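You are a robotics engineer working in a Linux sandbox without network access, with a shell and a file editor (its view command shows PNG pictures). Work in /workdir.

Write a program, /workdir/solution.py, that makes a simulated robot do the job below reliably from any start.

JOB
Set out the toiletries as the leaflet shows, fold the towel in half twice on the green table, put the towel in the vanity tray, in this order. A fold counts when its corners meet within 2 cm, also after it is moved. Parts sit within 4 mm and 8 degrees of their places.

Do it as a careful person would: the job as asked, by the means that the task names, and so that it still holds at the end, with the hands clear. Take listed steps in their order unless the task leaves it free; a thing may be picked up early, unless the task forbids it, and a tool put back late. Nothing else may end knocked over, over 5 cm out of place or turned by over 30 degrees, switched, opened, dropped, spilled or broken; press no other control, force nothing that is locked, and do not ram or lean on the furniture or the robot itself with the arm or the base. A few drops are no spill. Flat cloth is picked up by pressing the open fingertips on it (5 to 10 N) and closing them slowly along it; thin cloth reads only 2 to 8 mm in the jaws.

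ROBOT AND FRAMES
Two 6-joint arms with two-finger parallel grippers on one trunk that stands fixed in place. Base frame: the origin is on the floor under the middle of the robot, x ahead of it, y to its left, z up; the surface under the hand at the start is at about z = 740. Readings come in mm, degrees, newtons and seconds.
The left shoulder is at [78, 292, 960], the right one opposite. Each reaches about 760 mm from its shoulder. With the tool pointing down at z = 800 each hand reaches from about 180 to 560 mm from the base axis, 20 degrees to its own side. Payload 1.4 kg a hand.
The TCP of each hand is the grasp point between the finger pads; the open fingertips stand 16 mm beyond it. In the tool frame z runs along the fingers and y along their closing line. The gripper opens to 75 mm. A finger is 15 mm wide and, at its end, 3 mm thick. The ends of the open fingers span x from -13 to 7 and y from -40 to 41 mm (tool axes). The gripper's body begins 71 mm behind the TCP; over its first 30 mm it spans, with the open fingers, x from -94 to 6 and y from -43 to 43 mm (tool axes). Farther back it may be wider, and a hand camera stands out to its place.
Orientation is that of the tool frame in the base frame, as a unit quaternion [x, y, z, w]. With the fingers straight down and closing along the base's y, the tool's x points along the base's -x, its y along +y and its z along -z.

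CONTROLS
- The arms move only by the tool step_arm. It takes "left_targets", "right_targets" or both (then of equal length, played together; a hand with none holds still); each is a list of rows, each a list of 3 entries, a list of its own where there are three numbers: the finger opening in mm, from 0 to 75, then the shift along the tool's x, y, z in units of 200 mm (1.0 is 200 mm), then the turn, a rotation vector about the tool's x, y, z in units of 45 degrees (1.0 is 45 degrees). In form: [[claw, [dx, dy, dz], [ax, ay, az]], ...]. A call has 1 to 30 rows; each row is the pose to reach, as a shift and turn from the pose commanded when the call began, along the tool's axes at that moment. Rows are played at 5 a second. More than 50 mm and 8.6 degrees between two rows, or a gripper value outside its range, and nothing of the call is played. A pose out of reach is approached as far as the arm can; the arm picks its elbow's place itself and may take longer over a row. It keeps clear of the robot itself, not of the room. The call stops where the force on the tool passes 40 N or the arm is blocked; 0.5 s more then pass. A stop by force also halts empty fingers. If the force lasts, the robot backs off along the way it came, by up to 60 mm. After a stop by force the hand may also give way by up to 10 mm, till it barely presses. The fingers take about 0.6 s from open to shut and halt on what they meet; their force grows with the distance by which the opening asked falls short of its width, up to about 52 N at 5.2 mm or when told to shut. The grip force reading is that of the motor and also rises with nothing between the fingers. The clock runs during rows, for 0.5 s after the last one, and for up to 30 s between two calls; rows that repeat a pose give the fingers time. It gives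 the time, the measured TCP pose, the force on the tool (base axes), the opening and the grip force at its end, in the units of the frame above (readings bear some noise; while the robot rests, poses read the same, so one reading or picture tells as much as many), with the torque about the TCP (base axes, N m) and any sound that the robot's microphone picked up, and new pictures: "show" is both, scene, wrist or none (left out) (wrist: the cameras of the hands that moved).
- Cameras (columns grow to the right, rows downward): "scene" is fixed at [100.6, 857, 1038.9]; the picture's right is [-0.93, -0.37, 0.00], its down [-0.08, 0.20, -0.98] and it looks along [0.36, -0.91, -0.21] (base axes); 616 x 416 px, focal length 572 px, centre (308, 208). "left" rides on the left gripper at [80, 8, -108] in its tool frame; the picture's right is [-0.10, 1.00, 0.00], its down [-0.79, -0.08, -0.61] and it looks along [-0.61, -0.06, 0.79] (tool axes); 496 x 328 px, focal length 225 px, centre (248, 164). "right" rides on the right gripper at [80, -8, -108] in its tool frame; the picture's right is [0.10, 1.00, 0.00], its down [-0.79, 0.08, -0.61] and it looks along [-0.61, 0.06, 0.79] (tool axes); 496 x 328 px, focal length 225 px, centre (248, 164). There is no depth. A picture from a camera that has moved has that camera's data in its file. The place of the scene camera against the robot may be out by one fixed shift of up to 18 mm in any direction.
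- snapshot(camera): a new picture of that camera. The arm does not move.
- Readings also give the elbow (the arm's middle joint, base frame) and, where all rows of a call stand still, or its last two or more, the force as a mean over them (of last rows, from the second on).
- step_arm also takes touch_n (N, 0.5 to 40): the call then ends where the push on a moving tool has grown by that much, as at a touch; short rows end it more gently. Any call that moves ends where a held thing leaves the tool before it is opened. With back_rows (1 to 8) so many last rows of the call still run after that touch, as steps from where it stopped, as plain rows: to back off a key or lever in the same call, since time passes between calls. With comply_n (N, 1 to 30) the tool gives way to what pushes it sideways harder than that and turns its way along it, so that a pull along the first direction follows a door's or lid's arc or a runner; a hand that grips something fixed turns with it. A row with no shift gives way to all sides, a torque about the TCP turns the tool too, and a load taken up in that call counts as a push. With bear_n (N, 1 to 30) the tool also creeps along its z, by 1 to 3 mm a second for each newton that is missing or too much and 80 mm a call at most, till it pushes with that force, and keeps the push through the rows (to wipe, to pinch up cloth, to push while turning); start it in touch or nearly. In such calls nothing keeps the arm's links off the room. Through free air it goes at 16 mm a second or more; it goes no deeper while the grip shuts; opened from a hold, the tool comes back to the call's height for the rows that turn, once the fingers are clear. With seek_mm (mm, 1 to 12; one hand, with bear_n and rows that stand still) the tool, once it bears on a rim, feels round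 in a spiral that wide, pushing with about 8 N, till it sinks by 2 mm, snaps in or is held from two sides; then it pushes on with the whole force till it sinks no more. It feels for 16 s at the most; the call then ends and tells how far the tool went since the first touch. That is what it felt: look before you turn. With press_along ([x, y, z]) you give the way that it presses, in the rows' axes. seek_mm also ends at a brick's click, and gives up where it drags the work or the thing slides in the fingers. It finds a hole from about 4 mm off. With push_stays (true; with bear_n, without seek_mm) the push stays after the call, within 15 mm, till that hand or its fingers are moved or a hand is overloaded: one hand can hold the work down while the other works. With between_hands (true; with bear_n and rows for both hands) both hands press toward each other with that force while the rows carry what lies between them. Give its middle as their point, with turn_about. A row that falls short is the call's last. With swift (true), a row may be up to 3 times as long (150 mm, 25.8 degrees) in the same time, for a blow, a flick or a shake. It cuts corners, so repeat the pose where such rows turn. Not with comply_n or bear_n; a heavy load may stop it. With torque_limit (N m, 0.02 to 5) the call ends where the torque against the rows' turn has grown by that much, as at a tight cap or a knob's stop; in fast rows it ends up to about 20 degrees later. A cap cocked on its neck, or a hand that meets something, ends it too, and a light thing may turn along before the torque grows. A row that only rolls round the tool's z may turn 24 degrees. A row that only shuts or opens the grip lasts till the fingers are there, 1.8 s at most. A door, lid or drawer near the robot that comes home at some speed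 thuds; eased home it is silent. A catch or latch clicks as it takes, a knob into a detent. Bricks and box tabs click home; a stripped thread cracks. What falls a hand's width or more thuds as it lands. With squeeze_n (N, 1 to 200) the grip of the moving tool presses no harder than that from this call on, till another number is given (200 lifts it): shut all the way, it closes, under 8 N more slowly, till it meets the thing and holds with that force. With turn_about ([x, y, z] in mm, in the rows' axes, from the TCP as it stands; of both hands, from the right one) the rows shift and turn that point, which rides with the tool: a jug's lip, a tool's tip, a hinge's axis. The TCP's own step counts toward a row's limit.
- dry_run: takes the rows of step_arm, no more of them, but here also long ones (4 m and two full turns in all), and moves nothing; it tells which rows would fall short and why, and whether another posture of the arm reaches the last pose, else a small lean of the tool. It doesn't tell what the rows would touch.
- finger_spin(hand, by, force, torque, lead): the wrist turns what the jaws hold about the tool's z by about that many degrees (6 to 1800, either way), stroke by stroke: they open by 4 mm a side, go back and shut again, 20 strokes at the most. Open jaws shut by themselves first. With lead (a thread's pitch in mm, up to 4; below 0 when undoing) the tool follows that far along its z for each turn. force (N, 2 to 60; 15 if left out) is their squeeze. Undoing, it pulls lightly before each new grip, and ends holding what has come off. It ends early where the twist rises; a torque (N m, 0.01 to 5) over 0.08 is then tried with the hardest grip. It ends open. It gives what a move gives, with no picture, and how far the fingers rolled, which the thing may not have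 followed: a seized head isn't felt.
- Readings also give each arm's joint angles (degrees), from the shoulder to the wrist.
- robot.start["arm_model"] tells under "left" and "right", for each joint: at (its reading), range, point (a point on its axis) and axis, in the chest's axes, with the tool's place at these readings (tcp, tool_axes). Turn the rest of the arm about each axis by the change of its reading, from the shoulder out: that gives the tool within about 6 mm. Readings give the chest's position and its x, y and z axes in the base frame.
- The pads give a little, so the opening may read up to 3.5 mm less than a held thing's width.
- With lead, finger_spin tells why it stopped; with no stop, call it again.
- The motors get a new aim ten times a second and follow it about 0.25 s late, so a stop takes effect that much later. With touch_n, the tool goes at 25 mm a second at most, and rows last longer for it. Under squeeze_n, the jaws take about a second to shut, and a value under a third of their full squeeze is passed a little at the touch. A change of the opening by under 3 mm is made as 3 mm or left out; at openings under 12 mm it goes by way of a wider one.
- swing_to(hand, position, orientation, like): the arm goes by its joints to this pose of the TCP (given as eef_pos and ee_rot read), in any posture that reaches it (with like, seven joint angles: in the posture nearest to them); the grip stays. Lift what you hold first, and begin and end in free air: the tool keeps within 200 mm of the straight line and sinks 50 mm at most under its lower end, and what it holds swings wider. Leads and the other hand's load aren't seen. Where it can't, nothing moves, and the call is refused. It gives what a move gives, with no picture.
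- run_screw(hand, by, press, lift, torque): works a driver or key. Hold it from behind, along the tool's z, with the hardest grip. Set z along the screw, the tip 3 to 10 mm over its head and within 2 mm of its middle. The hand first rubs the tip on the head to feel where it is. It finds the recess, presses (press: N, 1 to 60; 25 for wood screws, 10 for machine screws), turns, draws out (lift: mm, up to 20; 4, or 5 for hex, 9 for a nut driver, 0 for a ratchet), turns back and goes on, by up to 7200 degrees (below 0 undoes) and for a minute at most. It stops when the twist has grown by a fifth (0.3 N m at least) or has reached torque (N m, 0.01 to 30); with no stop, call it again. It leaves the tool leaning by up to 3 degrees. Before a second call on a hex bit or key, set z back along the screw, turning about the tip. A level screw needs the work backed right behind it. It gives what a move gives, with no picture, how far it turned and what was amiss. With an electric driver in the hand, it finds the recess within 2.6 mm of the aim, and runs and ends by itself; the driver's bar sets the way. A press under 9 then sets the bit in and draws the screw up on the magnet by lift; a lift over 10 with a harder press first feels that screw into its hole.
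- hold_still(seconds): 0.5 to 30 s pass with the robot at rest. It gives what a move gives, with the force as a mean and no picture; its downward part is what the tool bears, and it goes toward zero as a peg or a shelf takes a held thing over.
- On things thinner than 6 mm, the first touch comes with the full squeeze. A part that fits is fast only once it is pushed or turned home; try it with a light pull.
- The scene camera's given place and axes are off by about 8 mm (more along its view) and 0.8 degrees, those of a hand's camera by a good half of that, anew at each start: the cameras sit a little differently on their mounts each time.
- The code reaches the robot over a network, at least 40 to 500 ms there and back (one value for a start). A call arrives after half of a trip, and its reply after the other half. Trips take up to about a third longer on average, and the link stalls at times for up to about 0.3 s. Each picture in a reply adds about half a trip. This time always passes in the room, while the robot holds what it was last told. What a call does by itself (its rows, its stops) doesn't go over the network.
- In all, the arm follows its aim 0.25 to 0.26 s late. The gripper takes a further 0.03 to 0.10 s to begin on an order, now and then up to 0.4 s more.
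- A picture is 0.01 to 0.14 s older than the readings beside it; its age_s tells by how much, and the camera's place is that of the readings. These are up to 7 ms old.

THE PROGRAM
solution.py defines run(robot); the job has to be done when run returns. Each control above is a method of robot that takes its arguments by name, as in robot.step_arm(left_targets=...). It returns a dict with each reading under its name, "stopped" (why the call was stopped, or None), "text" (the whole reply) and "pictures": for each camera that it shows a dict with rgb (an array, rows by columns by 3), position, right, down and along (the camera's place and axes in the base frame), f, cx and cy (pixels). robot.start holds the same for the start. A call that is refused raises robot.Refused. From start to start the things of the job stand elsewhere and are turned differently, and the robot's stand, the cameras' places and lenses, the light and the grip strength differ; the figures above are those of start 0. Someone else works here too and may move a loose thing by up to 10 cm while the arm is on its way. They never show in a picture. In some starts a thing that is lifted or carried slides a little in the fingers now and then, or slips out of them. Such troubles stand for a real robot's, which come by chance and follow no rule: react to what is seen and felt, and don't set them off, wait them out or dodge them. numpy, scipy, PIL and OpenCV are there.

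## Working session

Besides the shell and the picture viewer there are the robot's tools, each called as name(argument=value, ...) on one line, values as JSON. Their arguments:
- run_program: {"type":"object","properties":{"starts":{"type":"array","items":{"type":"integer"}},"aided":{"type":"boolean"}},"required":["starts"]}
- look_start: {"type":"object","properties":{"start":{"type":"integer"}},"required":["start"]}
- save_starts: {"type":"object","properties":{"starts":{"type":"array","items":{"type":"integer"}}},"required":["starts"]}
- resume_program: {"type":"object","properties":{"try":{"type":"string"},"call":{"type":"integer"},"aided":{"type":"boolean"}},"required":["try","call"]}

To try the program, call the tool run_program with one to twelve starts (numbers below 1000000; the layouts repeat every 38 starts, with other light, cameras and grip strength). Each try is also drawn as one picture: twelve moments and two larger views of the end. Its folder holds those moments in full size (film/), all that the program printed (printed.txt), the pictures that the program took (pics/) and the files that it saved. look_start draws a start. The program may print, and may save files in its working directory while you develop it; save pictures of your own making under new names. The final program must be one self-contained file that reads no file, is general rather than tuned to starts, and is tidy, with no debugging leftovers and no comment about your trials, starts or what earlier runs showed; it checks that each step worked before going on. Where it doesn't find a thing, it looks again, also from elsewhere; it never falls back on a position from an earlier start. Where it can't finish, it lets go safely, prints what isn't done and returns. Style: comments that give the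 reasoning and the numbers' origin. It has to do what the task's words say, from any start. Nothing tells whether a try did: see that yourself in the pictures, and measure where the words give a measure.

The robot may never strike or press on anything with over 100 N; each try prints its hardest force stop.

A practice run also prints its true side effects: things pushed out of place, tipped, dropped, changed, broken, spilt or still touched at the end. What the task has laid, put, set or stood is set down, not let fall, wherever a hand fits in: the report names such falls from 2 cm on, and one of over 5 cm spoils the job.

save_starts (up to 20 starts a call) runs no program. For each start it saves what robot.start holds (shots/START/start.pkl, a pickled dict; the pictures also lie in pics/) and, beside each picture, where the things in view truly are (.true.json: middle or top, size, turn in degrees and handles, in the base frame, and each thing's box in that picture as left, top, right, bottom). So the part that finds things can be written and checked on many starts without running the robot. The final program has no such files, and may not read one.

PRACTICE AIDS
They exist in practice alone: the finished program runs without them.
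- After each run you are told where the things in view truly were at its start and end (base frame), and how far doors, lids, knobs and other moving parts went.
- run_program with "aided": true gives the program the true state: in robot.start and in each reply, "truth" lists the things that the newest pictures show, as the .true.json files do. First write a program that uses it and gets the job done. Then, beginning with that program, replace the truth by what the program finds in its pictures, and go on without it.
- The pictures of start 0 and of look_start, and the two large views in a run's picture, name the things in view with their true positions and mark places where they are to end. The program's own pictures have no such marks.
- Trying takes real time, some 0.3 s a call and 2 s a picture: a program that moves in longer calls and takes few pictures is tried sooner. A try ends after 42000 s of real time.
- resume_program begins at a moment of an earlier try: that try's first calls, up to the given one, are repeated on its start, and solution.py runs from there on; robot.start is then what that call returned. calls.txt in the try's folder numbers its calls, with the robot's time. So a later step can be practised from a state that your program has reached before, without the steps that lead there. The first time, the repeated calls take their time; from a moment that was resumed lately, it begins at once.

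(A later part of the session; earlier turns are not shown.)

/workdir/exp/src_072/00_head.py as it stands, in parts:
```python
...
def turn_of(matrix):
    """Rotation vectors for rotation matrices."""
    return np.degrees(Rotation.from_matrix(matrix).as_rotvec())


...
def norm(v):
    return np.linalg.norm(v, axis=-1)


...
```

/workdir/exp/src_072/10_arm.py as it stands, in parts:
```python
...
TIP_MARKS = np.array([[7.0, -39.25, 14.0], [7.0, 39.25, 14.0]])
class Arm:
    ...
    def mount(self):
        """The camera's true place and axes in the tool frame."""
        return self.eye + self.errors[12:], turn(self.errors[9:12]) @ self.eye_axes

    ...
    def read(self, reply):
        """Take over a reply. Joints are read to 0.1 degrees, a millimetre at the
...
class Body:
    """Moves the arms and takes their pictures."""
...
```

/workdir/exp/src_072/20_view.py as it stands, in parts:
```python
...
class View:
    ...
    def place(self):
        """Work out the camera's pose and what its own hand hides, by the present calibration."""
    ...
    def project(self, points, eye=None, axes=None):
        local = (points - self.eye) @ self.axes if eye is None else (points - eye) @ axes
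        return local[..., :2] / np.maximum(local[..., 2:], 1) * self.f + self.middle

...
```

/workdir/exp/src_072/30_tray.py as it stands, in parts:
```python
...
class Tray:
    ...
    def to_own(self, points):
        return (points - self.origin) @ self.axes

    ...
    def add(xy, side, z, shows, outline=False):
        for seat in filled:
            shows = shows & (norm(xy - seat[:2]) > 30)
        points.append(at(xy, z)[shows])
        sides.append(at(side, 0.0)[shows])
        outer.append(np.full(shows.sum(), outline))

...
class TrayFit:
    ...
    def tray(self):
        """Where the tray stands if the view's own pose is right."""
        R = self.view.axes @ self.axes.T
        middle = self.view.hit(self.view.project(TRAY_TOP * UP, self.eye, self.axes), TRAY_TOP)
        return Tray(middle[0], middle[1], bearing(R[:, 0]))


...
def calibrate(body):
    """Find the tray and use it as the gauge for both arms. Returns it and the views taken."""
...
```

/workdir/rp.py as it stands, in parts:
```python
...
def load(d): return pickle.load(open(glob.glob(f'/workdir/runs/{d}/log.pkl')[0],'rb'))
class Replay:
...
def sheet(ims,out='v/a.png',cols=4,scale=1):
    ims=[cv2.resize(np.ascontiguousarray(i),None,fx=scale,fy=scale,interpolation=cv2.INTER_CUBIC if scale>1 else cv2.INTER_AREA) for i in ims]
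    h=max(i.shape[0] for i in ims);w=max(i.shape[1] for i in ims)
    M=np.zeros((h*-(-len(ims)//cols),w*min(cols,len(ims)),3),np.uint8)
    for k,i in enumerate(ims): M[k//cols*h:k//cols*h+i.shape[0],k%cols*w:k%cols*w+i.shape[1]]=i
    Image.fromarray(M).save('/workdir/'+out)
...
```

View /workdir/v/a.png

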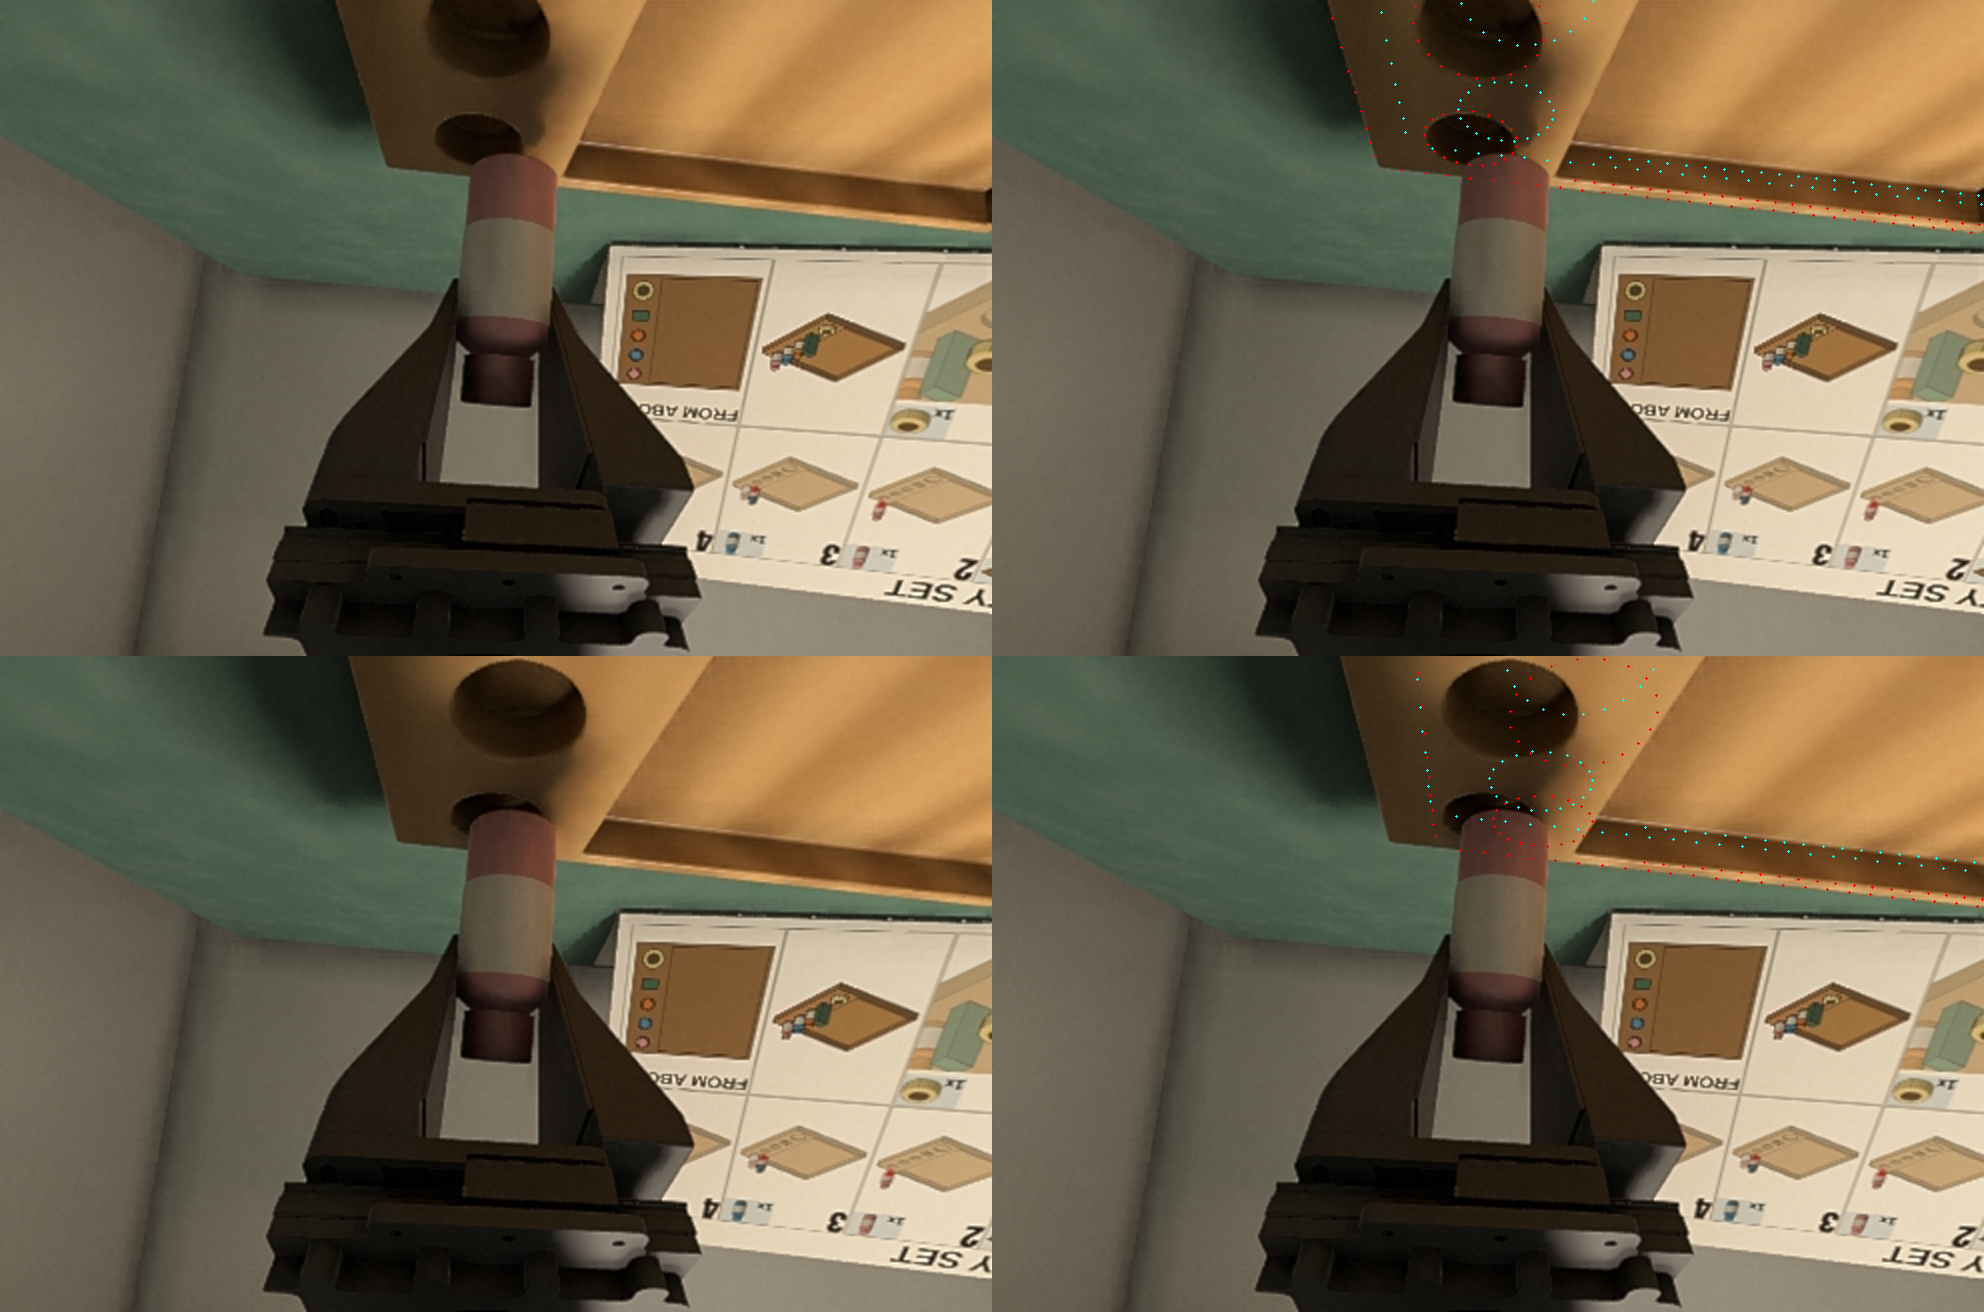

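```bash
cd /workdir && cat > mo1.py <<'E'
import glob,re,numpy as np,pickle
np.set_printoptions(linewidth=200,suppress=True,precision=1)
rows=[]
for d in sorted(glob.glob('runs/0[5-7]*_start*')):
    try: L=open(d+'/notes.txt').read().splitlines()
    except: continue
    seen=set()
    for l in L:
        m=re.match(r'\[(\d+)\]\s+mouth (\d+) (\d+) (\w+) \[(.*)\]',l)
        if m and m.groups()[1:] not in seen:
            seen.add(m.groups()[1:]); rows.append((d[5:],int(m[1]),int(m[2]),int(m[3]),m[4],np.array(m[5].split(),float)))
print(len(rows),len({r[0] for r in rows}))
N=np.array([np.linalg.norm(r[5]) for r in rows]); print(np.percentile(N,[50,90,99,99.9,100]))
for r in rows:
    if np.linalg.norm(r[5])>9 or r[3]<8: print(*r)
for d in ['073_start1065','073_start1062','073_start1063']:
    snaps,objs=pickle.load(open(f'runs/{d}/state.pkl','rb'))
    for s in snaps[max(snaps)]: print(d,s['errors'])
E
python3 mo1.py; cat src/10_arm.py | sed -n 1,175p
```

```text
812 81
[ 1.7  2.9  6.6 13.2 15.4]
050_start157 169 74 6 True [-0.9 -0.7  1. ]
050_start157 172 69 6 True [-1.1 -1.3  1.2]
050_start157 207 63 2 True [-0.3  0.2  1. ]
050_start157 210 61 0 True [-0.3  0.   0.4]
050_start160 139 64 6 True [-2.1 -0.7 -1.9]
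050_start160 171 66 5 True [-0.7 -0.7 -0.7]
050_start160 174 64 7 True [-1.1 -0.4 -0.8]
050_start160 200 68 0 True [ 0.3 -0.7 -1.1]
050_start160 203 56 0 True [ 0.1 -0.1 -1.3]
050_start167 171 72 4 True [-1.1 -0.6 -0.4]
050_start167 174 66 4 True [-0.3 -0.9  0.8]
050_start167 200 61 0 True [ 0.4 -0.9 -0.3]
050_start167 203 58 0 True [ 0.5 -1.4 -0.3]
051_start157 165 75 7 True [-0.7 -0.5  0.8]
051_start157 168 69 7 True [-1.2 -1.   1.6]
051_start157 203 62 0 True [0.3 0.1 1.1]
051_start157 206 56 2 True [-0.2 -0.4  0.1]
051_start160 169 64 7 True [-2.7  0.5 -2. ]
051_start160 195 69 4 True [-0.8 -0.6 -0.7]
051_start160 198 60 4 True [-0.9 -0.4 -0.8]
051_start160 224 65 0 True [ 0.1  0.  -1. ]
051_start160 227 58 0 True [-0.   0.2 -1.3]
051_start167 170 72 3 True [-1.2 -0.7 -0.4]
051_start167 173 63 5 True [-0.8 -0.6  0.7]
051_start167 212 61 0 True [ 0.1 -1.2  0.1]
051_start167 215 58 0 True [ 0.  -1.8 -0.2]
052_start157 168 75 7 True [-1.2 -1.1  1. ]
052_start157 171 72 7 True [-1.6 -1.   0.8]
052_start157 239 67 2 True [-0.3 -0.7  0.5]
052_start157 242 58 0 True [-0.1 -0.9 -0.1]
052_start158 178 66 5 True [-0.7  0.4 -0.1]
052_start158 181 60 5 True [-0.7  1.   0.7]
052_start158 210 47 0 True [0.2 0.9 0.8]
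052_start158 213 41 0 True [ 0.4  1.  -0.1]
052_start160 137 61 7 True [-2.5  0.  -2.1]
052_start160 162 70 4 True [-0.9 -1.  -0.5]
052_start160 165 64 6 True [-1.2 -0.7 -0.5]
052_start160 192 63 0 True [-0.5  0.5 -1.2]
052_start160 195 57 0 True [-0.8  0.2 -1.4]
052_start167 142 75 7 True [-0.5 -0.7  1.3]
052_start167 170 72 3 True [-1.3 -0.5 -0.3]
052_start167 173 67 3 True [-0.8 -0.7  0.5]
052_start167 207 63 1 True [ 0.  -2.5 -0.2]
052_start167 210 59 0 True [ 0.2 -0.7 -0.3]
052_start173 196 63 3 True [-0.8  0.2  0.2]
052_start173 199 63 4 True [-0.7  0.6  1.4]
052_start173 224 63 0 True [ 0.4 -1.2 -0. ]
052_start173 227 56 0 True [ 0.4 -0.6 -0.1]
052_start176 143 73 6 True [-1.1 -0.5  0.2]
052_start176 175 69 0 True [-1.8 -1.3  0.4]
052_start176 178 71 5 True [-0.2 -0.8  0.6]
052_start176 229 58 1 True [0.4 0.1 0. ]
052_start176 232 57 0 True [ 0.5  0.  -0.3]
064_start231 171 71 6 True [-1.1 -0.   0.7]
064_start231 174 64 6 True [-1.7  0.6  0.3]
064_start231 203 75 0 True [-0.3 -0.2  0. ]
064_start231 206 71 0 True [-0.  -0.  -0.7]
064_start235 168 61 4 True [-1.3  0.5  0.3]
064_start235 171 61 5 True [-1.4  0.8  1.7]
064_start235 197 59 1 True [-0.1 -1.1  0.6]
064_start235 200 55 0 True [-0.3 -0.5  0.1]
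064_start237 166 62 0 True [-1.9 -0.1  0.3]
064_start237 169 56 0 True [-0.9 -0.6  0.1]
064_start237 197 33 4 True [ 1.6  0.7 -0.6]
064_start237 200 34 0 True [ 1.7 -0.4 -1.4]
064_start238 162 74 5 True [-0.8 -0.6  0.7]
064_start238 165 69 4 True [-0.8 -1.2  0.2]
064_start238 193 83 0 True [ 0.8 -0.7 -0.6]
064_start238 196 69 0 True [ 0.7 -0.9 -0.4]
064_start242 160 68 0 True [-1.4 -1.4  0.3]
064_start242 163 66 3 True [-0.8 -0.5  0.1]
064_start242 202 70 1 True [ 0.4 -0.1  0.1]
064_start242 205 60 0 True [ 0.7  0.4 -0.1]
064_start256 165 63 0 True [-1.3 -2.6  0.4]
064_start256 168 60 4 True [-0.2 -1.2  0.3]
064_start256 194 74 0 True [1.4 0.2 0.2]
064_start256 197 68 0 True [ 1.2 -0.5 -0. ]
064_start257 182 70 5 True [-0.3  0.1  0.1]
064_start257 185 59 3 True [-1.   0.1 -0.1]
064_start257 221 59 0 True [-0.5 -0.1 -0.1]
064_start257 224 56 0 True [-0.6  0.1 -0.3]
064_start258 166 63 2 True [-2.  -1.2  0.1]
064_start258 169 63 4 True [-1.2 -1.4  0.3]
064_start258 194 57 0 True [-0.1 -1.7 -0.5]
064_start258 197 53 0 True [-0.1 -0.6 -0.7]
064_start259 166 73 6 True [ 3.9 -2.5  0.8]
064_start259 169 66 5 True [ 5.  -2.2  1.1]
064_start259 197 59 0 True [-0.9  0.9 -0.9]
064_start259 200 49 0 True [-0.7  1.5 -1.6]
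064_start259 482 41 0 True [ 2.8 -2.6  0.3]
064_start259 482 86 0 True [ 2.1 -1.6  1.6]
064_start260 165 66 3 True [-1.1 -0.8  0.2]
064_start260 168 64 3 True [-1.  -0.7  1.1]
064_start260 203 60 1 True [-1.   0.1  0. ]
064_start260 206 56 0 True [-0.6 -0.3 -0.4]
064_start261 168 56 3 True [ 0.1 -1.8  0.2]
064_start261 171 55 6 True [ 0.4 -1.9  0.5]
064_start261 199 52 0 True [ 1.6 -0.9  0.2]
064_start261 202 43 0 True [ 1.3 -0.5 -0.2]
064_start263 192 68 0 True [-2.7 -1.7  0.1]
064_start263 195 64 3 True [-2.1 -1.  -0. ]
064_start263 221 69 0 True [-0.2 -1.6 -0. ]
064_start263 224 64 0 True [-0.3 -0.8 -0.6]
067_start1007 233 53 5 True [-0.1  0.2  1.3]
067_start1007 236 47 2 True [-0.3  0.3  0.6]
069_start1012 172 69 2 True [-1.  -1.6  0. ]
069_start1012 175 65 5 True [-0.8 -0.7 -0.1]
069_start1012 201 54 0 True [-0.1  1.8 -0.2]
069_start1012 204 52 0 True [-0.1  1.  -0.1]
069_start1013 160 60 0 True [-0.6 -0.5  0.9]
069_start1013 163 53 0 True [-0.7  0.3  0.2]
069_start1013 204 65 0 True [ 1.5 -0.5 -0.2]
069_start1013 207 60 0 True [ 1.2 -0.5 -0.2]
069_start1014 268 62 0 True [-0.9 -0.8  0.6]
069_start1014 271 58 0 True [-0.3 -1.6  0.6]
069_start1014 298 54 0 True [ 2.2 -1.6  0.1]
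069_start1014 301 45 0 True [ 2.1 -0.7  0.1]
069_start1015 163 69 2 True [-2.6 -1.   0. ]
069_start1015 166 68 0 True [-3.  -1.3  0.1]
069_start1015 192 66 0 True [-0.3 -1.1 -0.1]
069_start1015 195 63 1 True [-0.6 -0.8  0. ]
069_start1022 202 53 2 True [-1.3 -1.6  1.4]
069_start1022 205 53 1 True [-1.2 -1.9  0.9]
069_start1022 279 61 5 True [ 0.8 -0.9  0.2]
069_start1022 282 55 3 True [ 1.1 -0.3  0.5]
069_start1024 169 65 2 True [-0.1  0.1 -0.8]
069_start1024 172 64 3 True [-0.7 -0.5 -0.4]
069_start1024 200 56 0 True [ 0.1 -0.7 -0.4]
069_start1024 203 53 0 True [-0.2 -1.1 -0.8]
069_start1025 134 70 7 True [-1.1  0.2  0.4]
069_start1025 137 65 7 True [-0.9  0.7  1.1]
069_start1025 164 62 0 True [-3.  -0.6  0.8]
069_start1025 167 61 3 True [-1.2 -0.8  1.1]
069_start1025 195 57 1 True [-1.4  0.8  0.4]
069_start1025 198 52 0 True [-1.1 -0.1 -0.3]
069_start1026 297 77 4 True [-0.3  0.2  0.5]
069_start1026 300 73 4 True [0.1 0.2 0.4]
069_start1026 329 66 0 True [ 1.7 -1.   1. ]
069_start1026 332 63 1 True [ 1.  -0.5  0.4]
069_start1027 168 64 5 True [-0.9 -1.9 -0.6]
069_start1027 171 58 6 True [-1.3 -0.9 -0.3]
069_start1027 211 52 0 True [-0.1  0.3 -0.3]
069_start1027 214 53 0 True [-0.6  0.7 -1.3]
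069_start1028 174 69 0 True [-1.9  0.1 -0.3]
069_start1028 177 68 3 True [-0.7  0.4 -0.6]
069_start1028 230 58 1 True [ 0.5 -0.1 -0.6]
069_start1028 233 50 0 True [ 0.3  0.5 -0.8]
069_start1045 224 46 4 True [-0.1  1.9  2. ]
069_start1045 255 51 4 True [-0.3 -0.2  1.8]
069_start1045 258 50 1 True [-0.6 -0.6  1.9]
069_start1060 177 54 7 True [ 0.  -0.6  1.1]
069_start1060 180 49 3 True [-0.1 -1.3  1.3]
069_start1060 236 58 5 True [ 0.5 -0.6  1.3]
069_start1060 239 55 3 True [ 0.9 -0.7  1.6]
070_start1029 166 63 4 True [-1.  -0.2  1. ]
070_start1029 169 57 6 True [-1.  -0.1  1.3]
070_start1029 198 58 0 True [ 0.  -0.4  0.2]
070_start1029 201 52 0 True [ 0.  -0.8  0.2]
070_start1030 158 72 5 True [ 0.2 -0.1  0.5]
070_start1030 161 67 5 True [0.7 0.4 1.8]
070_start1030 187 56 0 True [ 1.4 -0.2  0.8]
070_start1030 190 53 0 True [ 1.  -0.   0.7]
070_start1031 169 72 6 True [-2.2 -1.1  0.7]
070_start1031 172 68 7 True [-2.4 -0.5  0.9]
070_start1031 201 68 0 True [-1.4 -0.   0.1]
070_start1031 204 69 0 True [-1.5 -0.2 -0.4]
070_start1032 168 72 5 True [-1.6 -0.3 -0.1]
070_start1032 171 66 5 True [-1.1 -0.6  0.7]
070_start1032 200 47 1 True [-0.1 -0.2  0.2]
070_start1032 203 35 0 True [-0.4 -0.4 -0.3]
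070_start1033 171 62 3 True [-0.3 -0.9  0.1]
070_start1033 174 57 3 True [-0.2 -1.6  0.6]
070_start1033 201 64 1 True [ 1.1 -1.3  0.6]
070_start1033 204 59 0 True [ 1.  -0.8 -0.2]
070_start1034 146 64 7 True [-1.9  0.3 -1.8]
070_start1034 178 65 5 True [-0.5 -0.2 -0.4]
070_start1034 181 59 7 True [-1.4  0.2 -0.6]
070_start1034 207 64 0 True [ 0.2 -0.4 -1.1]
070_start1034 210 57 0 True [ 0.2  0.1 -1.2]
070_start1035 169 72 0 True [-1.2 -1.1  0.3]
070_start1035 172 73 4 True [-0.7 -0.8  0.4]
070_start1035 199 37 5 True [1.2 0.3 0.3]
070_start1035 202 54 1 True [0.7 0.5 0.4]
070_start1036 179 60 3 True [-0.8  0.7  0.6]
070_start1036 182 57 4 True [-0.6  0.3  0.9]
070_start1036 207 54 1 True [-0.4 -0.3 -0.1]
070_start1036 210 48 0 True [-0.1  0.3 -0.1]
071_start1037 172 70 0 True [-2.1  1.  -0. ]
071_start1037 175 72 4 True [-0.7 -0.3  0.6]
071_start1037 201 59 0 True [ 0.5 -0.9  0. ]
071_start1037 204 59 0 True [ 0.3 -0.3 -0.2]
071_start1038 131 66 7 True [0.8 1.  0.7]
071_start1038 176 58 0 True [-0.2 -0.5  0.2]
071_start1038 179 54 0 True [-0.1 -0.9  0.1]
071_start1038 233 59 0 True [ 1.9 -1.1 -0.1]
071_start1038 236 51 0 True [ 2.  -1.   0.2]
071_start1039 141 76 5 True [-2.7 -0.6 -0.5]
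071_start1039 169 75 3 True [-2.2  0.6 -0.7]
071_start1039 172 72 5 True [-1.5  0.5 -1. ]
071_start1039 198 79 0 True [ 0.7  0.1 -0.8]
071_start1039 201 69 0 True [ 1.   0.6 -1.6]
071_start1040 169 75 0 True [-2.2 -1.1 -0.2]
071_start1040 172 72 4 True [-1.1 -0.9  0.5]
071_start1040 197 67 1 True [ 0.8 -0.4  0.3]
071_start1040 200 66 0 True [ 1.2 -0.8 -0.1]
071_start1041 167 70 4 True [-1.3  0.7 -0.6]
071_start1041 170 67 6 True [-0.8  0.4  0.9]
071_start1041 224 74 0 True [ 0.3 -0.8 -0.6]
071_start1041 227 65 0 True [ 0.2 -0.8 -0.4]
071_start1042 166 68 3 True [-1.8  0.7 -0.3]
071_start1042 169 65 4 True [-1.2  0.1 -0.4]
071_start1042 198 69 1 True [ 0.6 -0.   0.1]
071_start1042 201 67 0 True [ 0.9 -0.9 -0.2]
071_start1043 164 80 0 True [-0.9 -1.3  0.2]
071_start1043 167 73 0 True [-0.9 -0.8 -0.1]
071_start1043 219 29 1 True [ 2.   1.4 -0.1]
071_start1043 222 27 0 True [ 1.8  0.8 -0.2]
071_start1044 201 63 0 True [-1.7 -1.3  0.4]
071_start1044 204 64 3 True [-0.7 -1.4  0.5]
071_start1044 242 56 0 True [ 0.6 -1.5 -0. ]
071_start1044 245 52 0 True [ 0.5 -1.3  0.2]
071_start1046 167 57 0 True [-2.1 -1.9  0.5]
071_start1046 170 54 3 True [-1.4 -0.8  0.7]
071_start1046 198 52 0 True [ 0.3 -0.2  0.9]
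071_start1046 201 51 0 True [0.4 0.1 0.2]
071_start1047 168 66 3 True [-0.8 -0.6 -0. ]
071_start1047 171 69 5 True [-0.6 -0.2  1.1]
071_start1047 217 79 0 True [ 0.7 -1.7 -0. ]
071_start1047 220 69 0 True [ 0.6 -0.9  0. ]
071_start1048 150 61 7 True [-0.8 -0.6 -0.4]
071_start1048 182 62 3 True [-1.  -0.4 -0.3]
071_start1048 185 56 3 True [-0.9 -1.   0.1]
071_start1048 210 68 1 True [ 0.2 -0.2 -0.4]
071_start1048 213 63 1 True [ 0.3 -1.3 -0.6]
071_start1049 137 66 5 True [-1.2 -1.1  0.2]
071_start1049 140 59 4 True [-1.1 -0.1  0.4]
071_start1049 179 44 0 True [-1.5  0.3 -0. ]
071_start1049 182 60 2 True [-0.5  0.8 -0.2]
071_start1049 233 47 0 True [ 0.8  0.8 -0.1]
071_start1049 236 45 2 True [ 0.3  1.6 -0.5]
072_start1049 140 65 4 True [-1.   0.2  0.3]
072_start1049 143 59 5 True [-0.2  0.3 -0.1]
072_start1049 169 47 0 True [-1.5  0.6 -0.1]
072_start1049 172 50 0 True [-0.5  0.2 -0.2]
072_start1049 198 51 0 True [ 0.7  1.2 -0.3]
072_start1049 201 47 0 True [ 0.8  1.  -0.7]
072_start1050 131 67 6 True [-1.5 -0.5  0.3]
072_start1050 134 63 5 True [-1.   0.3 -0.3]
072_start1050 161 66 0 True [-1.8 -1.   0.3]
072_start1050 164 64 3 True [-0.3 -0.6  0.5]
072_start1050 228 44 0 True [ 0.7 -0.  -0.2]
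072_start1050 231 40 0 True [ 0.7 -0.4 -0.4]
072_start1051 161 65 0 True [-1.6 -1.  -0.7]
072_start1051 164 66 4 True [-0.4 -1.1 -0.8]
072_start1051 203 52 0 True [ 1.4 -1.2 -0.6]
072_start1051 206 48 0 True [ 1.5 -1.8 -0.5]
072_start1052 274 73 3 True [-1.5 -1.2 -0. ]
072_start1052 277 69 6 True [-2.  -2.1  0. ]
072_start1052 304 59 0 True [-0.4 -2.3  0.4]
072_start1052 307 48 0 True [-0.9 -3.1 -0.1]
072_start1052 326 87 0 True [-3.2 -0.8  0.2]
072_start1052 326 109 0 True [-2.8 -0.8  0.3]
072_start1052 634 88 0 True [-3.  -0.9  0.9]
072_start1052 634 97 0 True [-2.6  0.4 -0.3]
072_start1053 169 64 0 True [-2.5 -0.6 -0.2]
072_start1053 172 59 0 True [-1.7 -0.9 -0.1]
072_start1053 198 54 1 True [-0.5  0.  -0.3]
072_start1053 201 49 1 True [-0.6 -1.6 -0.1]
072_start1054 134 58 5 True [-2.2  0.5 -0.2]
072_start1054 163 61 0 True [-1.6  0.1 -0.9]
072_start1054 166 60 3 True [-0.7  0.5 -0.9]
072_start1054 194 58 2 True [0.7 1.8 0.2]
072_start1054 197 55 0 True [ 0.3  0.7 -0.7]
072_start1055 181 66 3 True [-1.   0.8 -0.5]
072_start1055 184 59 5 True [-1.4  0.5 -0.1]
072_start1055 211 67 2 True [-0.6  0.7 -0.2]
072_start1055 214 59 0 True [-0.3  0.3 -0.5]
072_start1056 137 69 7 True [-0.1  1.6  1. ]
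072_start1056 161 70 4 True [-0.9  0.   0.1]
072_start1056 164 65 6 True [-0.6  0.7  0.9]
072_start1056 190 65 0 True [-0.2 -1.1 -0.1]
072_start1056 193 57 0 True [-0.1 -0.1 -0.3]
072_start1057 171 65 4 True [ 4.  -1.8 -0. ]
072_start1057 174 59 4 True [ 5.1 -2.8  0.1]
072_start1057 201 50 1 True [-0.6  0.9 -1.4]
072_start1057 204 44 0 True [-0.7  2.1 -1.4]
072_start1057 224 46 0 True [ 2.2 -2.6  0.2]
072_start1057 224 96 0 True [ 1.6 -0.8  0.5]
072_start1057 521 34 0 True [ 2.7 -1.2  0.9]
072_start1057 521 80 0 True [ 2.2 -1.8  0.6]
072_start1058 177 65 3 True [-1.9 -1.3 -0.6]
072_start1058 180 61 5 True [-1.4 -1.1  0.5]
072_start1058 221 62 0 True [-0.5  0.2 -0.4]
072_start1058 224 52 1 True [-0.3 -0.  -0.7]
072_start1059 162 65 5 True [-1.4 -1.2  0.1]
072_start1059 165 61 6 True [-1.  -1.4  0.3]
072_start1059 192 68 1 True [-0.  -0.6  0.3]
072_start1059 195 63 0 True [-0.2 -0.6 -0.3]
072_start1061 196 68 0 True [-2.3 -2.1  0.1]
072_start1061 199 68 3 True [-1.5 -2.2  0.2]
072_start1061 226 50 2 True [-0.8 -1.9 -0.1]
072_start1061 229 45 1 True [-1.1 -2.   0.1]
073_start1062 167 63 4 True [-1.8  0.1 -0.5]
073_start1062 170 56 3 True [-2.  -0.2 -0.8]
073_start1062 207 56 1 True [-1.4 -1.2 -0.4]
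073_start1062 210 53 0 True [-1.2 -1.4 -0.6]
073_start1063 177 56 0 True [-3.  -1.3 -0.8]
073_start1063 180 50 0 True [-1.7 -1.1 -0.2]
073_start1063 218 45 0 True [-0.1 -0.9 -1.4]
073_start1063 221 42 2 True [ 0.2 -1.4 -1.4]
073_start1064 164 68 4 True [-1.  -0.2 -0.1]
073_start1064 167 68 5 True [-0.9  0.1 -0.3]
073_start1064 194 65 0 True [ 0.5 -1.2  0.4]
073_start1064 197 52 0 True [ 0.2 -0.9  0.1]
073_start1065 75 68 13 True [  5.6 -11.8   8.2]
073_start1065 78 44 5 True [ 6.3  2.3 10.8]
073_start1066 169 58 0 True [-0.9 -0.6 -0.3]
073_start1066 172 57 2 True [ 0.6  0.2 -1. ]
073_start1066 228 53 0 True [ 1.5 -0.9 -1.2]
073_start1066 231 51 1 True [ 0.9  0.4 -0.3]
073_start1067 176 74 7 True [-1.8 -0.7  0.1]
073_start1067 207 71 0 True [-0.5 -0.  -0.3]
073_start1067 210 67 1 True [-0.6 -0.7 -0.3]
073_start1068 215 76 5 True [-0.  -0.4  0.8]
073_start1068 218 75 6 True [-0.1 -1.1  1.4]
073_start1068 247 63 0 True [ 1.2 -0.9  0.6]
073_start1068 250 61 1 True [ 1.1 -0.9  0.1]
073_start1069 143 67 7 True [-1.  -0.5  1.3]
073_start1069 170 72 5 True [-1.5 -0.4  0.6]
073_start1069 173 65 5 True [-1.5  0.3  1. ]
073_start1069 199 67 0 True [0.1 0.7 0.7]
073_start1069 202 65 0 True [-0.2  0.5 -0.3]
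073_start1070 173 71 6 True [-1.7 -0.3  0.3]
073_start1070 176 62 4 True [-1.5  0.1  1. ]
073_start1070 227 72 0 True [-0.7  0.  -0.4]
073_start1070 230 67 0 True [-0.5 -0.2 -0.2]
073_start1071 141 56 7 True [-0.6 -0.7  1.4]
073_start1071 170 59 3 True [-0.8  0.8  0.1]
073_start1071 173 55 3 True [-1.   1.4  1.2]
073_start1071 199 64 1 True [ 0.3 -0.5  0.4]
073_start1071 202 58 0 True [-0.3 -0.3  0.5]
073_start1072 134 60 4 True [-1.3 -0.2 -0.7]
073_start1072 163 64 3 True [-0.1 -1.2 -0.7]
073_start1072 166 63 4 True [-0.7 -1.  -0.3]
073_start1072 218 45 1 True [ 0.1 -0.4 -0.5]
073_start1072 221 41 0 True [-0.4  0.1 -1.1]
073_start1073 162 76 2 True [-1.4 -1.6  0.1]
073_start1073 165 78 5 True [-0.7 -0.9 -0.3]
073_start1073 192 69 7 True [ 1.2 -0.3 -0.4]
073_start1073 195 64 3 True [ 0.1 -1.1 -0.2]
073_start1065 [-0.1 -0.2  0.1  3.9 -0.6 -1.8  1.7  1.7 -3.5 -0.   0.  -0.   1.1  2.6 -5.4]
073_start1065 [ -0.   -0.2   0.7   2.4  -0.7  -0.7  -1.7  -1.7   0.5   0.4   0.3  -0.1   9.1  -0.8 -10.5]
073_start1062 [-0.5 -0.2 -0.2  2.6 -2.3  0.1 12.3  2.7 -4.2 -0.1 -0.2 -0.   1.  -3.6 -0.3]
073_start1062 [ -0.    0.2  -0.   -3.2   0.5   1.7 -12.3  -2.7   5.    0.7  -0.1   0.1  -0.7   2.1   0.7]
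073_start1063 [ 0.  -0.3  0.   1.7  1.6  1.6  0.1  0.6 -2.6  0.1 -0.1  0.2 -3.9 -9.8 -2. ]
073_start1063 [ 0.1 -0.   0.2  0.4 -0.8 -1.1 -0.1 -0.6  0.5  0.8 -0.2 -0.2 -4.6 -1.3  2. ]
# ---------------------------------------------------------------- the arms

# A joint trails its command by this much, as friction holds it against its soft drive.
DRAG = np.array([0.26, 0.72, 0.55, 0.48, 0.38, 0.33])
# The drives' stiffness, N mm per degree.
STIFFNESS = np.array([1300.0, 1300.0, 1300.0, 250.0, 250.0, 250.0])
# Half the play between motor and link. Gravity takes it up in the three pitch joints.
PLAY = np.array([0.12, 0.0, 0.0, 0.0, 0.08, 0.0])
# Hand drawn in before its own shoulder, fingers down, high over the table.
PARKED = np.array([0.0, 2.0, 98.0, 80.0, 90.0, 0.0])
# What the arm's controller keeps the hand out of: a column under each shoulder, and the plate
# that both stand on (its upper front corner).
COLUMN_RADIUS, COLUMN_TOP, PLINTH = 70.0, 960.0, np.array([163.0, 425.0, 858.0])
# The corners of the open fingertips that stand highest in a hand picture (tool axes).
TIP_MARKS = np.array([[7.0, -39.25, 14.0], [7.0, 39.25, 14.0]])


class Arm:
    """Kinematics of one arm, as read and as calibrated, and its present state."""

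    def __init__(self, name, start):
        model, picture = start["arm_model"][name], start["pictures"][name]
        chest, axes = np.array(start["chest position"]), np.array(start["chest axes"])
        self.name = name
        self.joints = [i for i, axis in enumerate(model["axis"]) if np.any(axis)]
        self.q0 = np.array(model["at"])[self.joints]
        self.low, self.high = np.array(model["range"])[self.joints].T
        self.points = np.array(model["point"])[self.joints] @ axes + chest
        self.axes = unit(np.array(model["axis"])[self.joints] @ axes)
        self.p0 = np.array(model["tcp"]) @ axes + chest
        self.R0 = turn(turn_of((np.array(model["tool_axes"]) @ axes).T))
        self.eye = self.R0.T @ (picture["position"] - self.p0)
        self.eye_axes = self.R0.T @ camera_axes(picture)
        self.base = self.points[0]
        # Joint offsets (6), shift of the whole arm (3), the camera's turn (3) and shift (3) on its mount.
        self.errors = np.zeros(15)
        self.q = self.q0.copy()
        self.command = self.q0.copy()
        self.slack = np.zeros(6)
        self.gap = self.opening = OPEN  # as asked and as read
        self.force = np.zeros(3)  #dbg
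        self.white = table_colour(picture["rgb"])

    def chain(self, q):
        """TCP, tool axes, joint points and joint axes for rows of joint angles."""
        q = np.atleast_2d(q)
        R, t, points, axes = np.tile(np.eye(3), (len(q), 1, 1)), 0.0, [], []
        for i in range(6):
            points.append(R @ self.points[i] + t)
            axes.append(R @ self.axes[i])
            R = R @ turn(np.outer(q[:, i] - self.q0[i], self.axes[i]))
            t = points[i] - R @ self.points[i]
        return R @ self.p0 + t, R @ self.R0, np.stack(points, 1), np.stack(axes, 1)

    def jacobian(self, q):
        """Shift of the TCP and turn of the tool per degree of each joint."""
        p, _, points, axes = self.chain(q)
        return np.concatenate([np.radians(np.cross(axes, p[:, None] - points)), axes], 2).transpose(0, 2, 1)

    def lean(self, q, way=-UP):
        """What to add to the commands for each newton that the hand is to press this way."""
        return np.degrees(way @ self.jacobian(q)[:, :3]) / STIFFNESS

    def give(self):
        """How far the hand yields to each newton from below."""
        return -self.jacobian(self.q)[0, 2] @ self.lean(self.q)[0]

    def pose(self, q=None):
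        """Where the hand truly is at these motor angles (by default, now)."""
        q = self.q + self.slack if q is None else q
        links = q + self.errors[:6]
        links[..., 1] += 0.25 * np.sin(np.radians(q[..., 1]))  # the arm bends as it leans out
        p, R = self.chain(links)[:2]
        p = p + self.errors[6:9]
        return (p, R) if q.ndim > 1 else (p[0], R[0])

    def mount(self):
        """The camera's true place and axes in the tool frame."""
        return self.eye + self.errors[12:], turn(self.errors[9:12]) @ self.eye_axes

    def camera(self, p, R):
        eye, axes = self.mount()
        return p + R @ eye, R @ axes

    def solve(self, p, R, seed=None, margin=2.0):
        """Motor angles that truly bring the hand to the poses, and whether they do."""
        single = np.ndim(p) == 1 and np.ndim(R) == 2
        n = max(len(np.atleast_2d(p)), R.size // 9)
        p, R = np.broadcast_to(p, (n, 3)), np.broadcast_to(R, (n, 3, 3))
        if seed is None:
            seed = np.tile([0.0, 25.0, 80.0, 50.0, 90.0, 0.0], (n, 1))
            azimuth = bearing(p + R @ [-44.0, 0.0, -167.0] - self.base)  # of the wrist's middle
            seed[:, 0] = self.axes[0, 2] * azimuth
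            seed[:, 5] = self.axes[0, 2] * wrap(azimuth + 90 - bearing(R[:, :, 1]))
        q, miss = self.converge(np.broadcast_to(seed, (n, 6)), p, R, 3.0, margin)
        reached = miss < 0.5
        if not reached.all():  # then the place matters more than the tilt
            q[~reached] = self.converge(q[~reached], p[~reached], R[~reached], 0.3, margin)[0]
        reached &= self.elbow_room(q) > 2 * margin
        return (q[0], reached[0]) if single else (q, reached)

    def elbow_room(self, q):
        """For rows of angles, how far the hand stays from the robot's own body."""
        (p, R), balls = self.chain(q)[:2], hand_balls(60.0)
        centres = p[:, None] + balls[:, :3] @ R.transpose(0, 2, 1)
        column = norm(at(centres - self.base, np.maximum(centres[..., 2] - COLUMN_TOP, 0))) - COLUMN_RADIUS
        plinth = norm(np.maximum(np.maximum(centres, centres * [1, -1, 1]) - PLINTH, 0))
        return (np.minimum(column, plinth) - balls[:, 3]).min(1)

    def converge(self, q, p, R, mm_per_degree, margin):
        """Damped Newton steps within the joints' ranges. Returns the angles and what they miss by."""
        weight = np.repeat([1, mm_per_degree], 3)
        low, high = self.low + margin, self.high - margin
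        low[2] = 20 + margin  # the elbow is straight at 14 degrees
        for _ in range(14):
            now_p, now_R = self.pose(q)
            miss = np.c_[p - now_p, turn_of(R @ now_R.transpose(0, 2, 1))] * weight
            if np.abs(miss).max() < 0.01:
                break
            J = self.jacobian(q + self.errors[:6]) * weight[:, None]
            for _ in range(2):  # the second time without the joints that push against their stops
                Jt = J.transpose(0, 2, 1)
                step = np.linalg.solve(Jt @ J + 0.02 * np.eye(6), Jt @ miss[..., None])[..., 0]
                J = J * ~(((q <= low) & (step < 0)) | ((q >= high) & (step > 0)))[:, None]
            q = np.clip(q + step / np.maximum(1, np.abs(step).max(1, keepdims=True) / 25), low, high)
        return np.array(q), norm(miss)

    def read(self, reply):
        """Take over a reply. Joints are read to 0.1 degrees, a millimetre at the
        hand; the finer reading of the TCP sharpens them."""
        q = np.array(reply[self.name + "_joint angles"])[self.joints]
        J = self.jacobian(q)[0, :3]
        miss = reply[self.name + "_eef_pos"] - self.chain(q)[0][0]
        self.follow(q + np.linalg.solve(J.T @ J + 10 * np.eye(6), J.T @ miss))
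        self.opening = reply[self.name + "_finger_gap"]
        self.force = np.array(reply[self.name + "_wrist_force"])  #dbg

    def follow(self, q):
        self.slack = np.clip(self.slack - (q - self.q), -PLAY, PLAY)
        self.q = q


def hand_balls(gap):
    """Balls (x, y, z, radius in tool axes) that fill out the fingers, the gripper and its camera."""
    finger = [(0, 2, 10, 6), (0, 4, -5, 7), (-14, 4, -5, 7), (-3, 7, -24, 11), (-26, 7, -24, 11),
              (-8, 11, -50, 16), (-40, 10, -52, 16), (-78, 8, -62, 16)]
    balls = [(x, side * (gap / 2 + y), z, r) for x, y, z, r in finger for side in (-1, 1)]
    balls += [(x, y, -84, 22) for x in (-16, -44, -74) for y in (-24, 24)]
    balls += [(-44, 0, -130, 38), (-44, 0, -185, 38), (-100, 0, -185, 48),
              (10, 0, -120, 10), (35, 0, -120, 10), (60, 0, -120, 10), (88, 0, -118, 17)]
    return np.array(balls, float)


class Body:
    """Moves the arms and takes their pictures."""

    def __init__(self, robot):
        self.robot = robot
        self.left, self.right = self.arms = [Arm(name, robot.start) for name in ("left", "right")]

    def call(self, control, **arguments):
        reply = getattr(self.robot, control)(**arguments)
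        for arm in self.arms:
            arm.read(reply)
        return reply

    def anchor(self, arm):
        """Rows count from the commanded pose, which no reading gives. Command the present pose
        outright, so that it is known from here on."""
        p, R = self.chain_pose(arm)
        like = np.zeros(7)
        like[arm.joints] = arm.command = arm.q.copy()
        try:
            self.call("swing_to", hand=arm.name, position=p.tolist(),
                      orientation=Rotation.from_matrix(R).as_quat().tolist(), like=like.tolist())
```

```bash
cd /workdir && cat > mo2.py <<'E'
from rp import *
import copy
d=sys.argv[1]
_adj=adjust; S={}
def adjust(tray,fits,tips):
    S.update(fits=fits,tips=tips); return _adj(tray,fits,tips)
body=Body(Replay(d)); tray,views=calibrate(body)
def report(tray,fits):
    for a in body.arms:
        print(a.name,a.errors)
        for f in fits:
            if f.view.arm is a:
                f.view.place()
                print('  ',f.view.q.round(),f.count,tray.to_own(f.view.eye)-f.eye,turn_of(tray.axes.T@f.view.axes@f.axes.T), np.sqrt(np.diag(f.spread))[:3])
        v=[v for v in views if v.arm is a][0]
        print('  tips',S['tips'][a].ravel(),(v.project(TIP_MARKS,*a.mount())-S['tips'][a]).ravel(), v.f, v.middle)
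report(tray,S['fits'])
E
python3 mo2.py 073_start1065; python3 mo2.py 073_start1062 | tail -10
```

```text
Traceback (most recent call last):
  File "/workdir/mo2.py", line 17, in <module>
    report(tray,S['fits'])
                ~^^^^^^^^
KeyError: 'fits'
Traceback (most recent call last):
  File "/workdir/mo2.py", line 17, in <module>
    report(tray,S['fits'])
                ~^^^^^^^^
KeyError: 'fits'
```

```bash
cd /workdir && sed -i 's/^body=Body(Replay/import rp; rp.adjust=adjust\nbody=Body(Replay/' mo2.py && python3 mo2.py 073_start1065; python3 mo2.py 073_start1062 | tail -10
```

```text
left [-0.09 -0.23  0.08  3.86 -0.59 -1.83  1.71  1.72 -3.47 -0.04  0.04 -0.01  1.1   2.62 -5.44]
   [ 59.  42.  67.  66. 118. -80.] 100 [-0.87 -1.46  1.83] [ 0.41 -0.14  0.07] [1.41 1.33 1.05]
   [ 22.  52.  50.  41.  72. -47.] 236 [0.74 0.77 0.01] [-0.15  0.01 -0.1 ] [0.51 0.16 0.3 ]
   [ 11.  12.  53.  69.  97. -40.] 187 [-0.72  0.22  1.08] [ 0.28 -0.06  0.34] [2.97 0.96 1.93]
   [ 37.  18. 102.  29.  59. -11.] 149 [-0.52 -1.18 -2.39] [-0.31  0.06 -0.11] [0.55 0.34 0.99]
   [ 43.  51.  46.  81. 104.  72.] 150 [-0.76 -3.18  0.41] [ 0.61 -0.15  0.05] [0.32 0.81 0.39]
   [22.  4. 50. 66. 58. 72.] 169 [-0.85 -3.8   0.3 ] [ 0.22 -0.16  0.02] [1.65 3.04 2.84]
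   [ 13.   9. 124.  32.  56.  82.] 185 [ 0.32 -0.6  -1.33] [-0.09  0.05  0.24] [0.42 0.58 0.81]
  tips [182.9  141.75 303.39 130.75] [-0.13 -0.58 -0.3  -0.06] 225.0 [247.5 163.5]
right [ -0.03  -0.24   0.67   2.45  -0.7   -0.73  -1.71  -1.72   0.48   0.35   0.3   -0.06   9.07  -0.83 -10.47]
   [45.  3. 98. 80. 90.  0.] 137 [ 1.84 -5.76  3.11] [0.46 0.31 0.39] [0.49 1.6  1.18]
   [ 36.  -4.  47.  74. 121. -80.] 129 [-0.17 -9.76 -6.67] [ 0.83 -0.32 -0.4 ] [2.05 3.13 2.09]
   [ 21.  44.  65.  37. 115. -72.] 149 [-1.08  0.6  -0.02] [-0.05 -0.14 -0.12] [0.85 0.42 0.34]
   [ 29.  12. 111.  51. 109. -68.] 160 [ 0.51 -0.47 -0.25] [ 0.18 -0.12  0.27] [0.35 0.51 0.71]
   [  1.  35.  77.  62.  56. -31.] 128 [-0.99  0.62 -2.81] [ 0.25  0.01 -0.12] [0.33 0.42 0.66]
   [ 23.  50.  49.  66. 102.  21.] 144 [-1.4   0.35 -0.26] [-0.09 -0.09  0.1 ] [0.27 0.61 0.24]
   [ 18.  -1. 106.  21.  60.  50.] 161 [-0.33 -1.21 -0.52] [ 0.33 -0.14 -0.25] [0.42 1.15 0.75]
   [ 32.   2. 118.  38. 124.  66.] 208 [ 0.67 -0.63  0.35] [ 0.06  0.14 -0.07] [0.24 0.56 0.35]
  tips [193.35 136.   307.39 145.5 ] [-0.23 -0.27 -0.04  0.09] 225.0 [247.5 163.5]
  tips [190.03 143.75 314.04 133.  ] [-0.34 -0.26  0.11 -0.11] 225.0 [247.5 163.5]
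right [ -0.     0.24  -0.04  -3.23   0.53   1.71 -12.35  -2.65   4.98   0.67  -0.1    0.11  -0.72   2.12   0.7 ]
   [ 20.  34.  74.  32. 104. -84.] 143 [-0.45  0.99 -0.01] [-0.05 -0.15 -0.05] [0.96 0.62 0.51]
   [ 12.  24.  89.  64.  82. -79.] 124 [-0.21 -0.4   0.11] [ 0.    0.23 -0.  ] [0.39 0.44 0.6 ]
   [ 35.  -0.  54.  72. 120. -67.] 133 [-1.82 -3.08 -4.78] [ 0.33 -0.4  -0.23] [1.5  2.58 1.58]
   [ 51.   2. 120.  54. 106. -25.] 130 [ 0.91 -1.61  2.2 ] [0.26 0.23 0.2 ] [0.5  1.18 0.99]
   [ -5.  -4. 118.  32.  83.   6.] 138 [ 1.    0.25 -1.81] [ 0.1  -0.06 -0.16] [0.53 0.72 0.86]
   [ 31.  33.  77.  49. 107.  35.] 183 [-0.74 -0.49  1.37] [0.16 0.13 0.16] [0.21 0.53 0.35]
   [ 3. -1. 62. 59. 59. 80.] 157 [ 0.41 -4.28 -0.61] [ 0.28 -0.02  0.02] [1.51 2.51 1.1 ]
  tips [185.91 130.   311.06 141.  ] [-0.04 -0.07 -0.04  0.13] 225.0 [247.5 163.5]
```

```bash
cd /workdir && cat >> mo2.py <<'E'
ims=[]
for a in body.arms:
    own=[v for v in views if v.arm is a]
    for im in (np.mean([v.rgb for v in own],0), own[1].rgb):
        im=cv2.resize(np.clip(im*1.5,0,255).astype(np.uint8)[90:210,150:350],None,fx=4,fy=4,interpolation=cv2.INTER_CUBIC)
        for p in (S['tips'][a]-[150,90])*4+1.5: cv2.circle(im,tuple(np.rint(p).astype(int).tolist()),3,(255,0,0),-1)
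        ims.append(im)
    print([v.opening for v in own], a.eye)
sheet(ims,cols=2)
E
python3 mo2.py 073_start1065 | tail -2
python3 - <<'E'
import glob,pickle,numpy as np
np.set_printoptions(linewidth=200,suppress=True,precision=1)
R=[];seen=set()
for d in sorted(glob.glob('/workdir/runs/0[5-7]*_start*')):
    if d.split('start')[1] in seen: continue
    try: snaps,objs=pickle.load(open(f'{d}/state.pkl','rb'))
    except: continue
    seen.add(d.split('start')[1])
    for s in snaps[max(snaps)]: R.append(s['errors'])
R=np.array(R); print(len(R)); print(R.mean(0)); print(R.std(0)); print(np.abs(R).max(0)); print(np.sort(np.linalg.norm(R[:,12:],axis=1))[-10:])
E
```

```text
[75.0, 75.0, 75.0, 75.0, 75.0, 75.0, 75.0, 75.0, 75.0] [  80.34    8.28 -106.87]
[75.0, 75.0, 75.0, 75.0, 75.0, 75.0, 75.0, 75.0, 75.0] [  78.49   -8.69 -107.12]
154
[ 0.  -0.2  0.1  0.3  0.  -0.3  0.   0.  -0.6  0.1 -0.1  0.   0.5  0.4 -0.9]
[0.3 0.3 0.5 2.3 1.2 2.2 6.1 1.7 2.3 0.3 0.3 0.2 4.4 3.  4.8]
[ 0.7  0.7  1.5  5.4  2.9  5.4 12.3  5.7  7.4  0.8  0.7  0.6 12.3  9.8 11.8]
[11.8 12.1 12.4 12.7 12.9 13.1 13.4 13.5 13.9 16.2]
```

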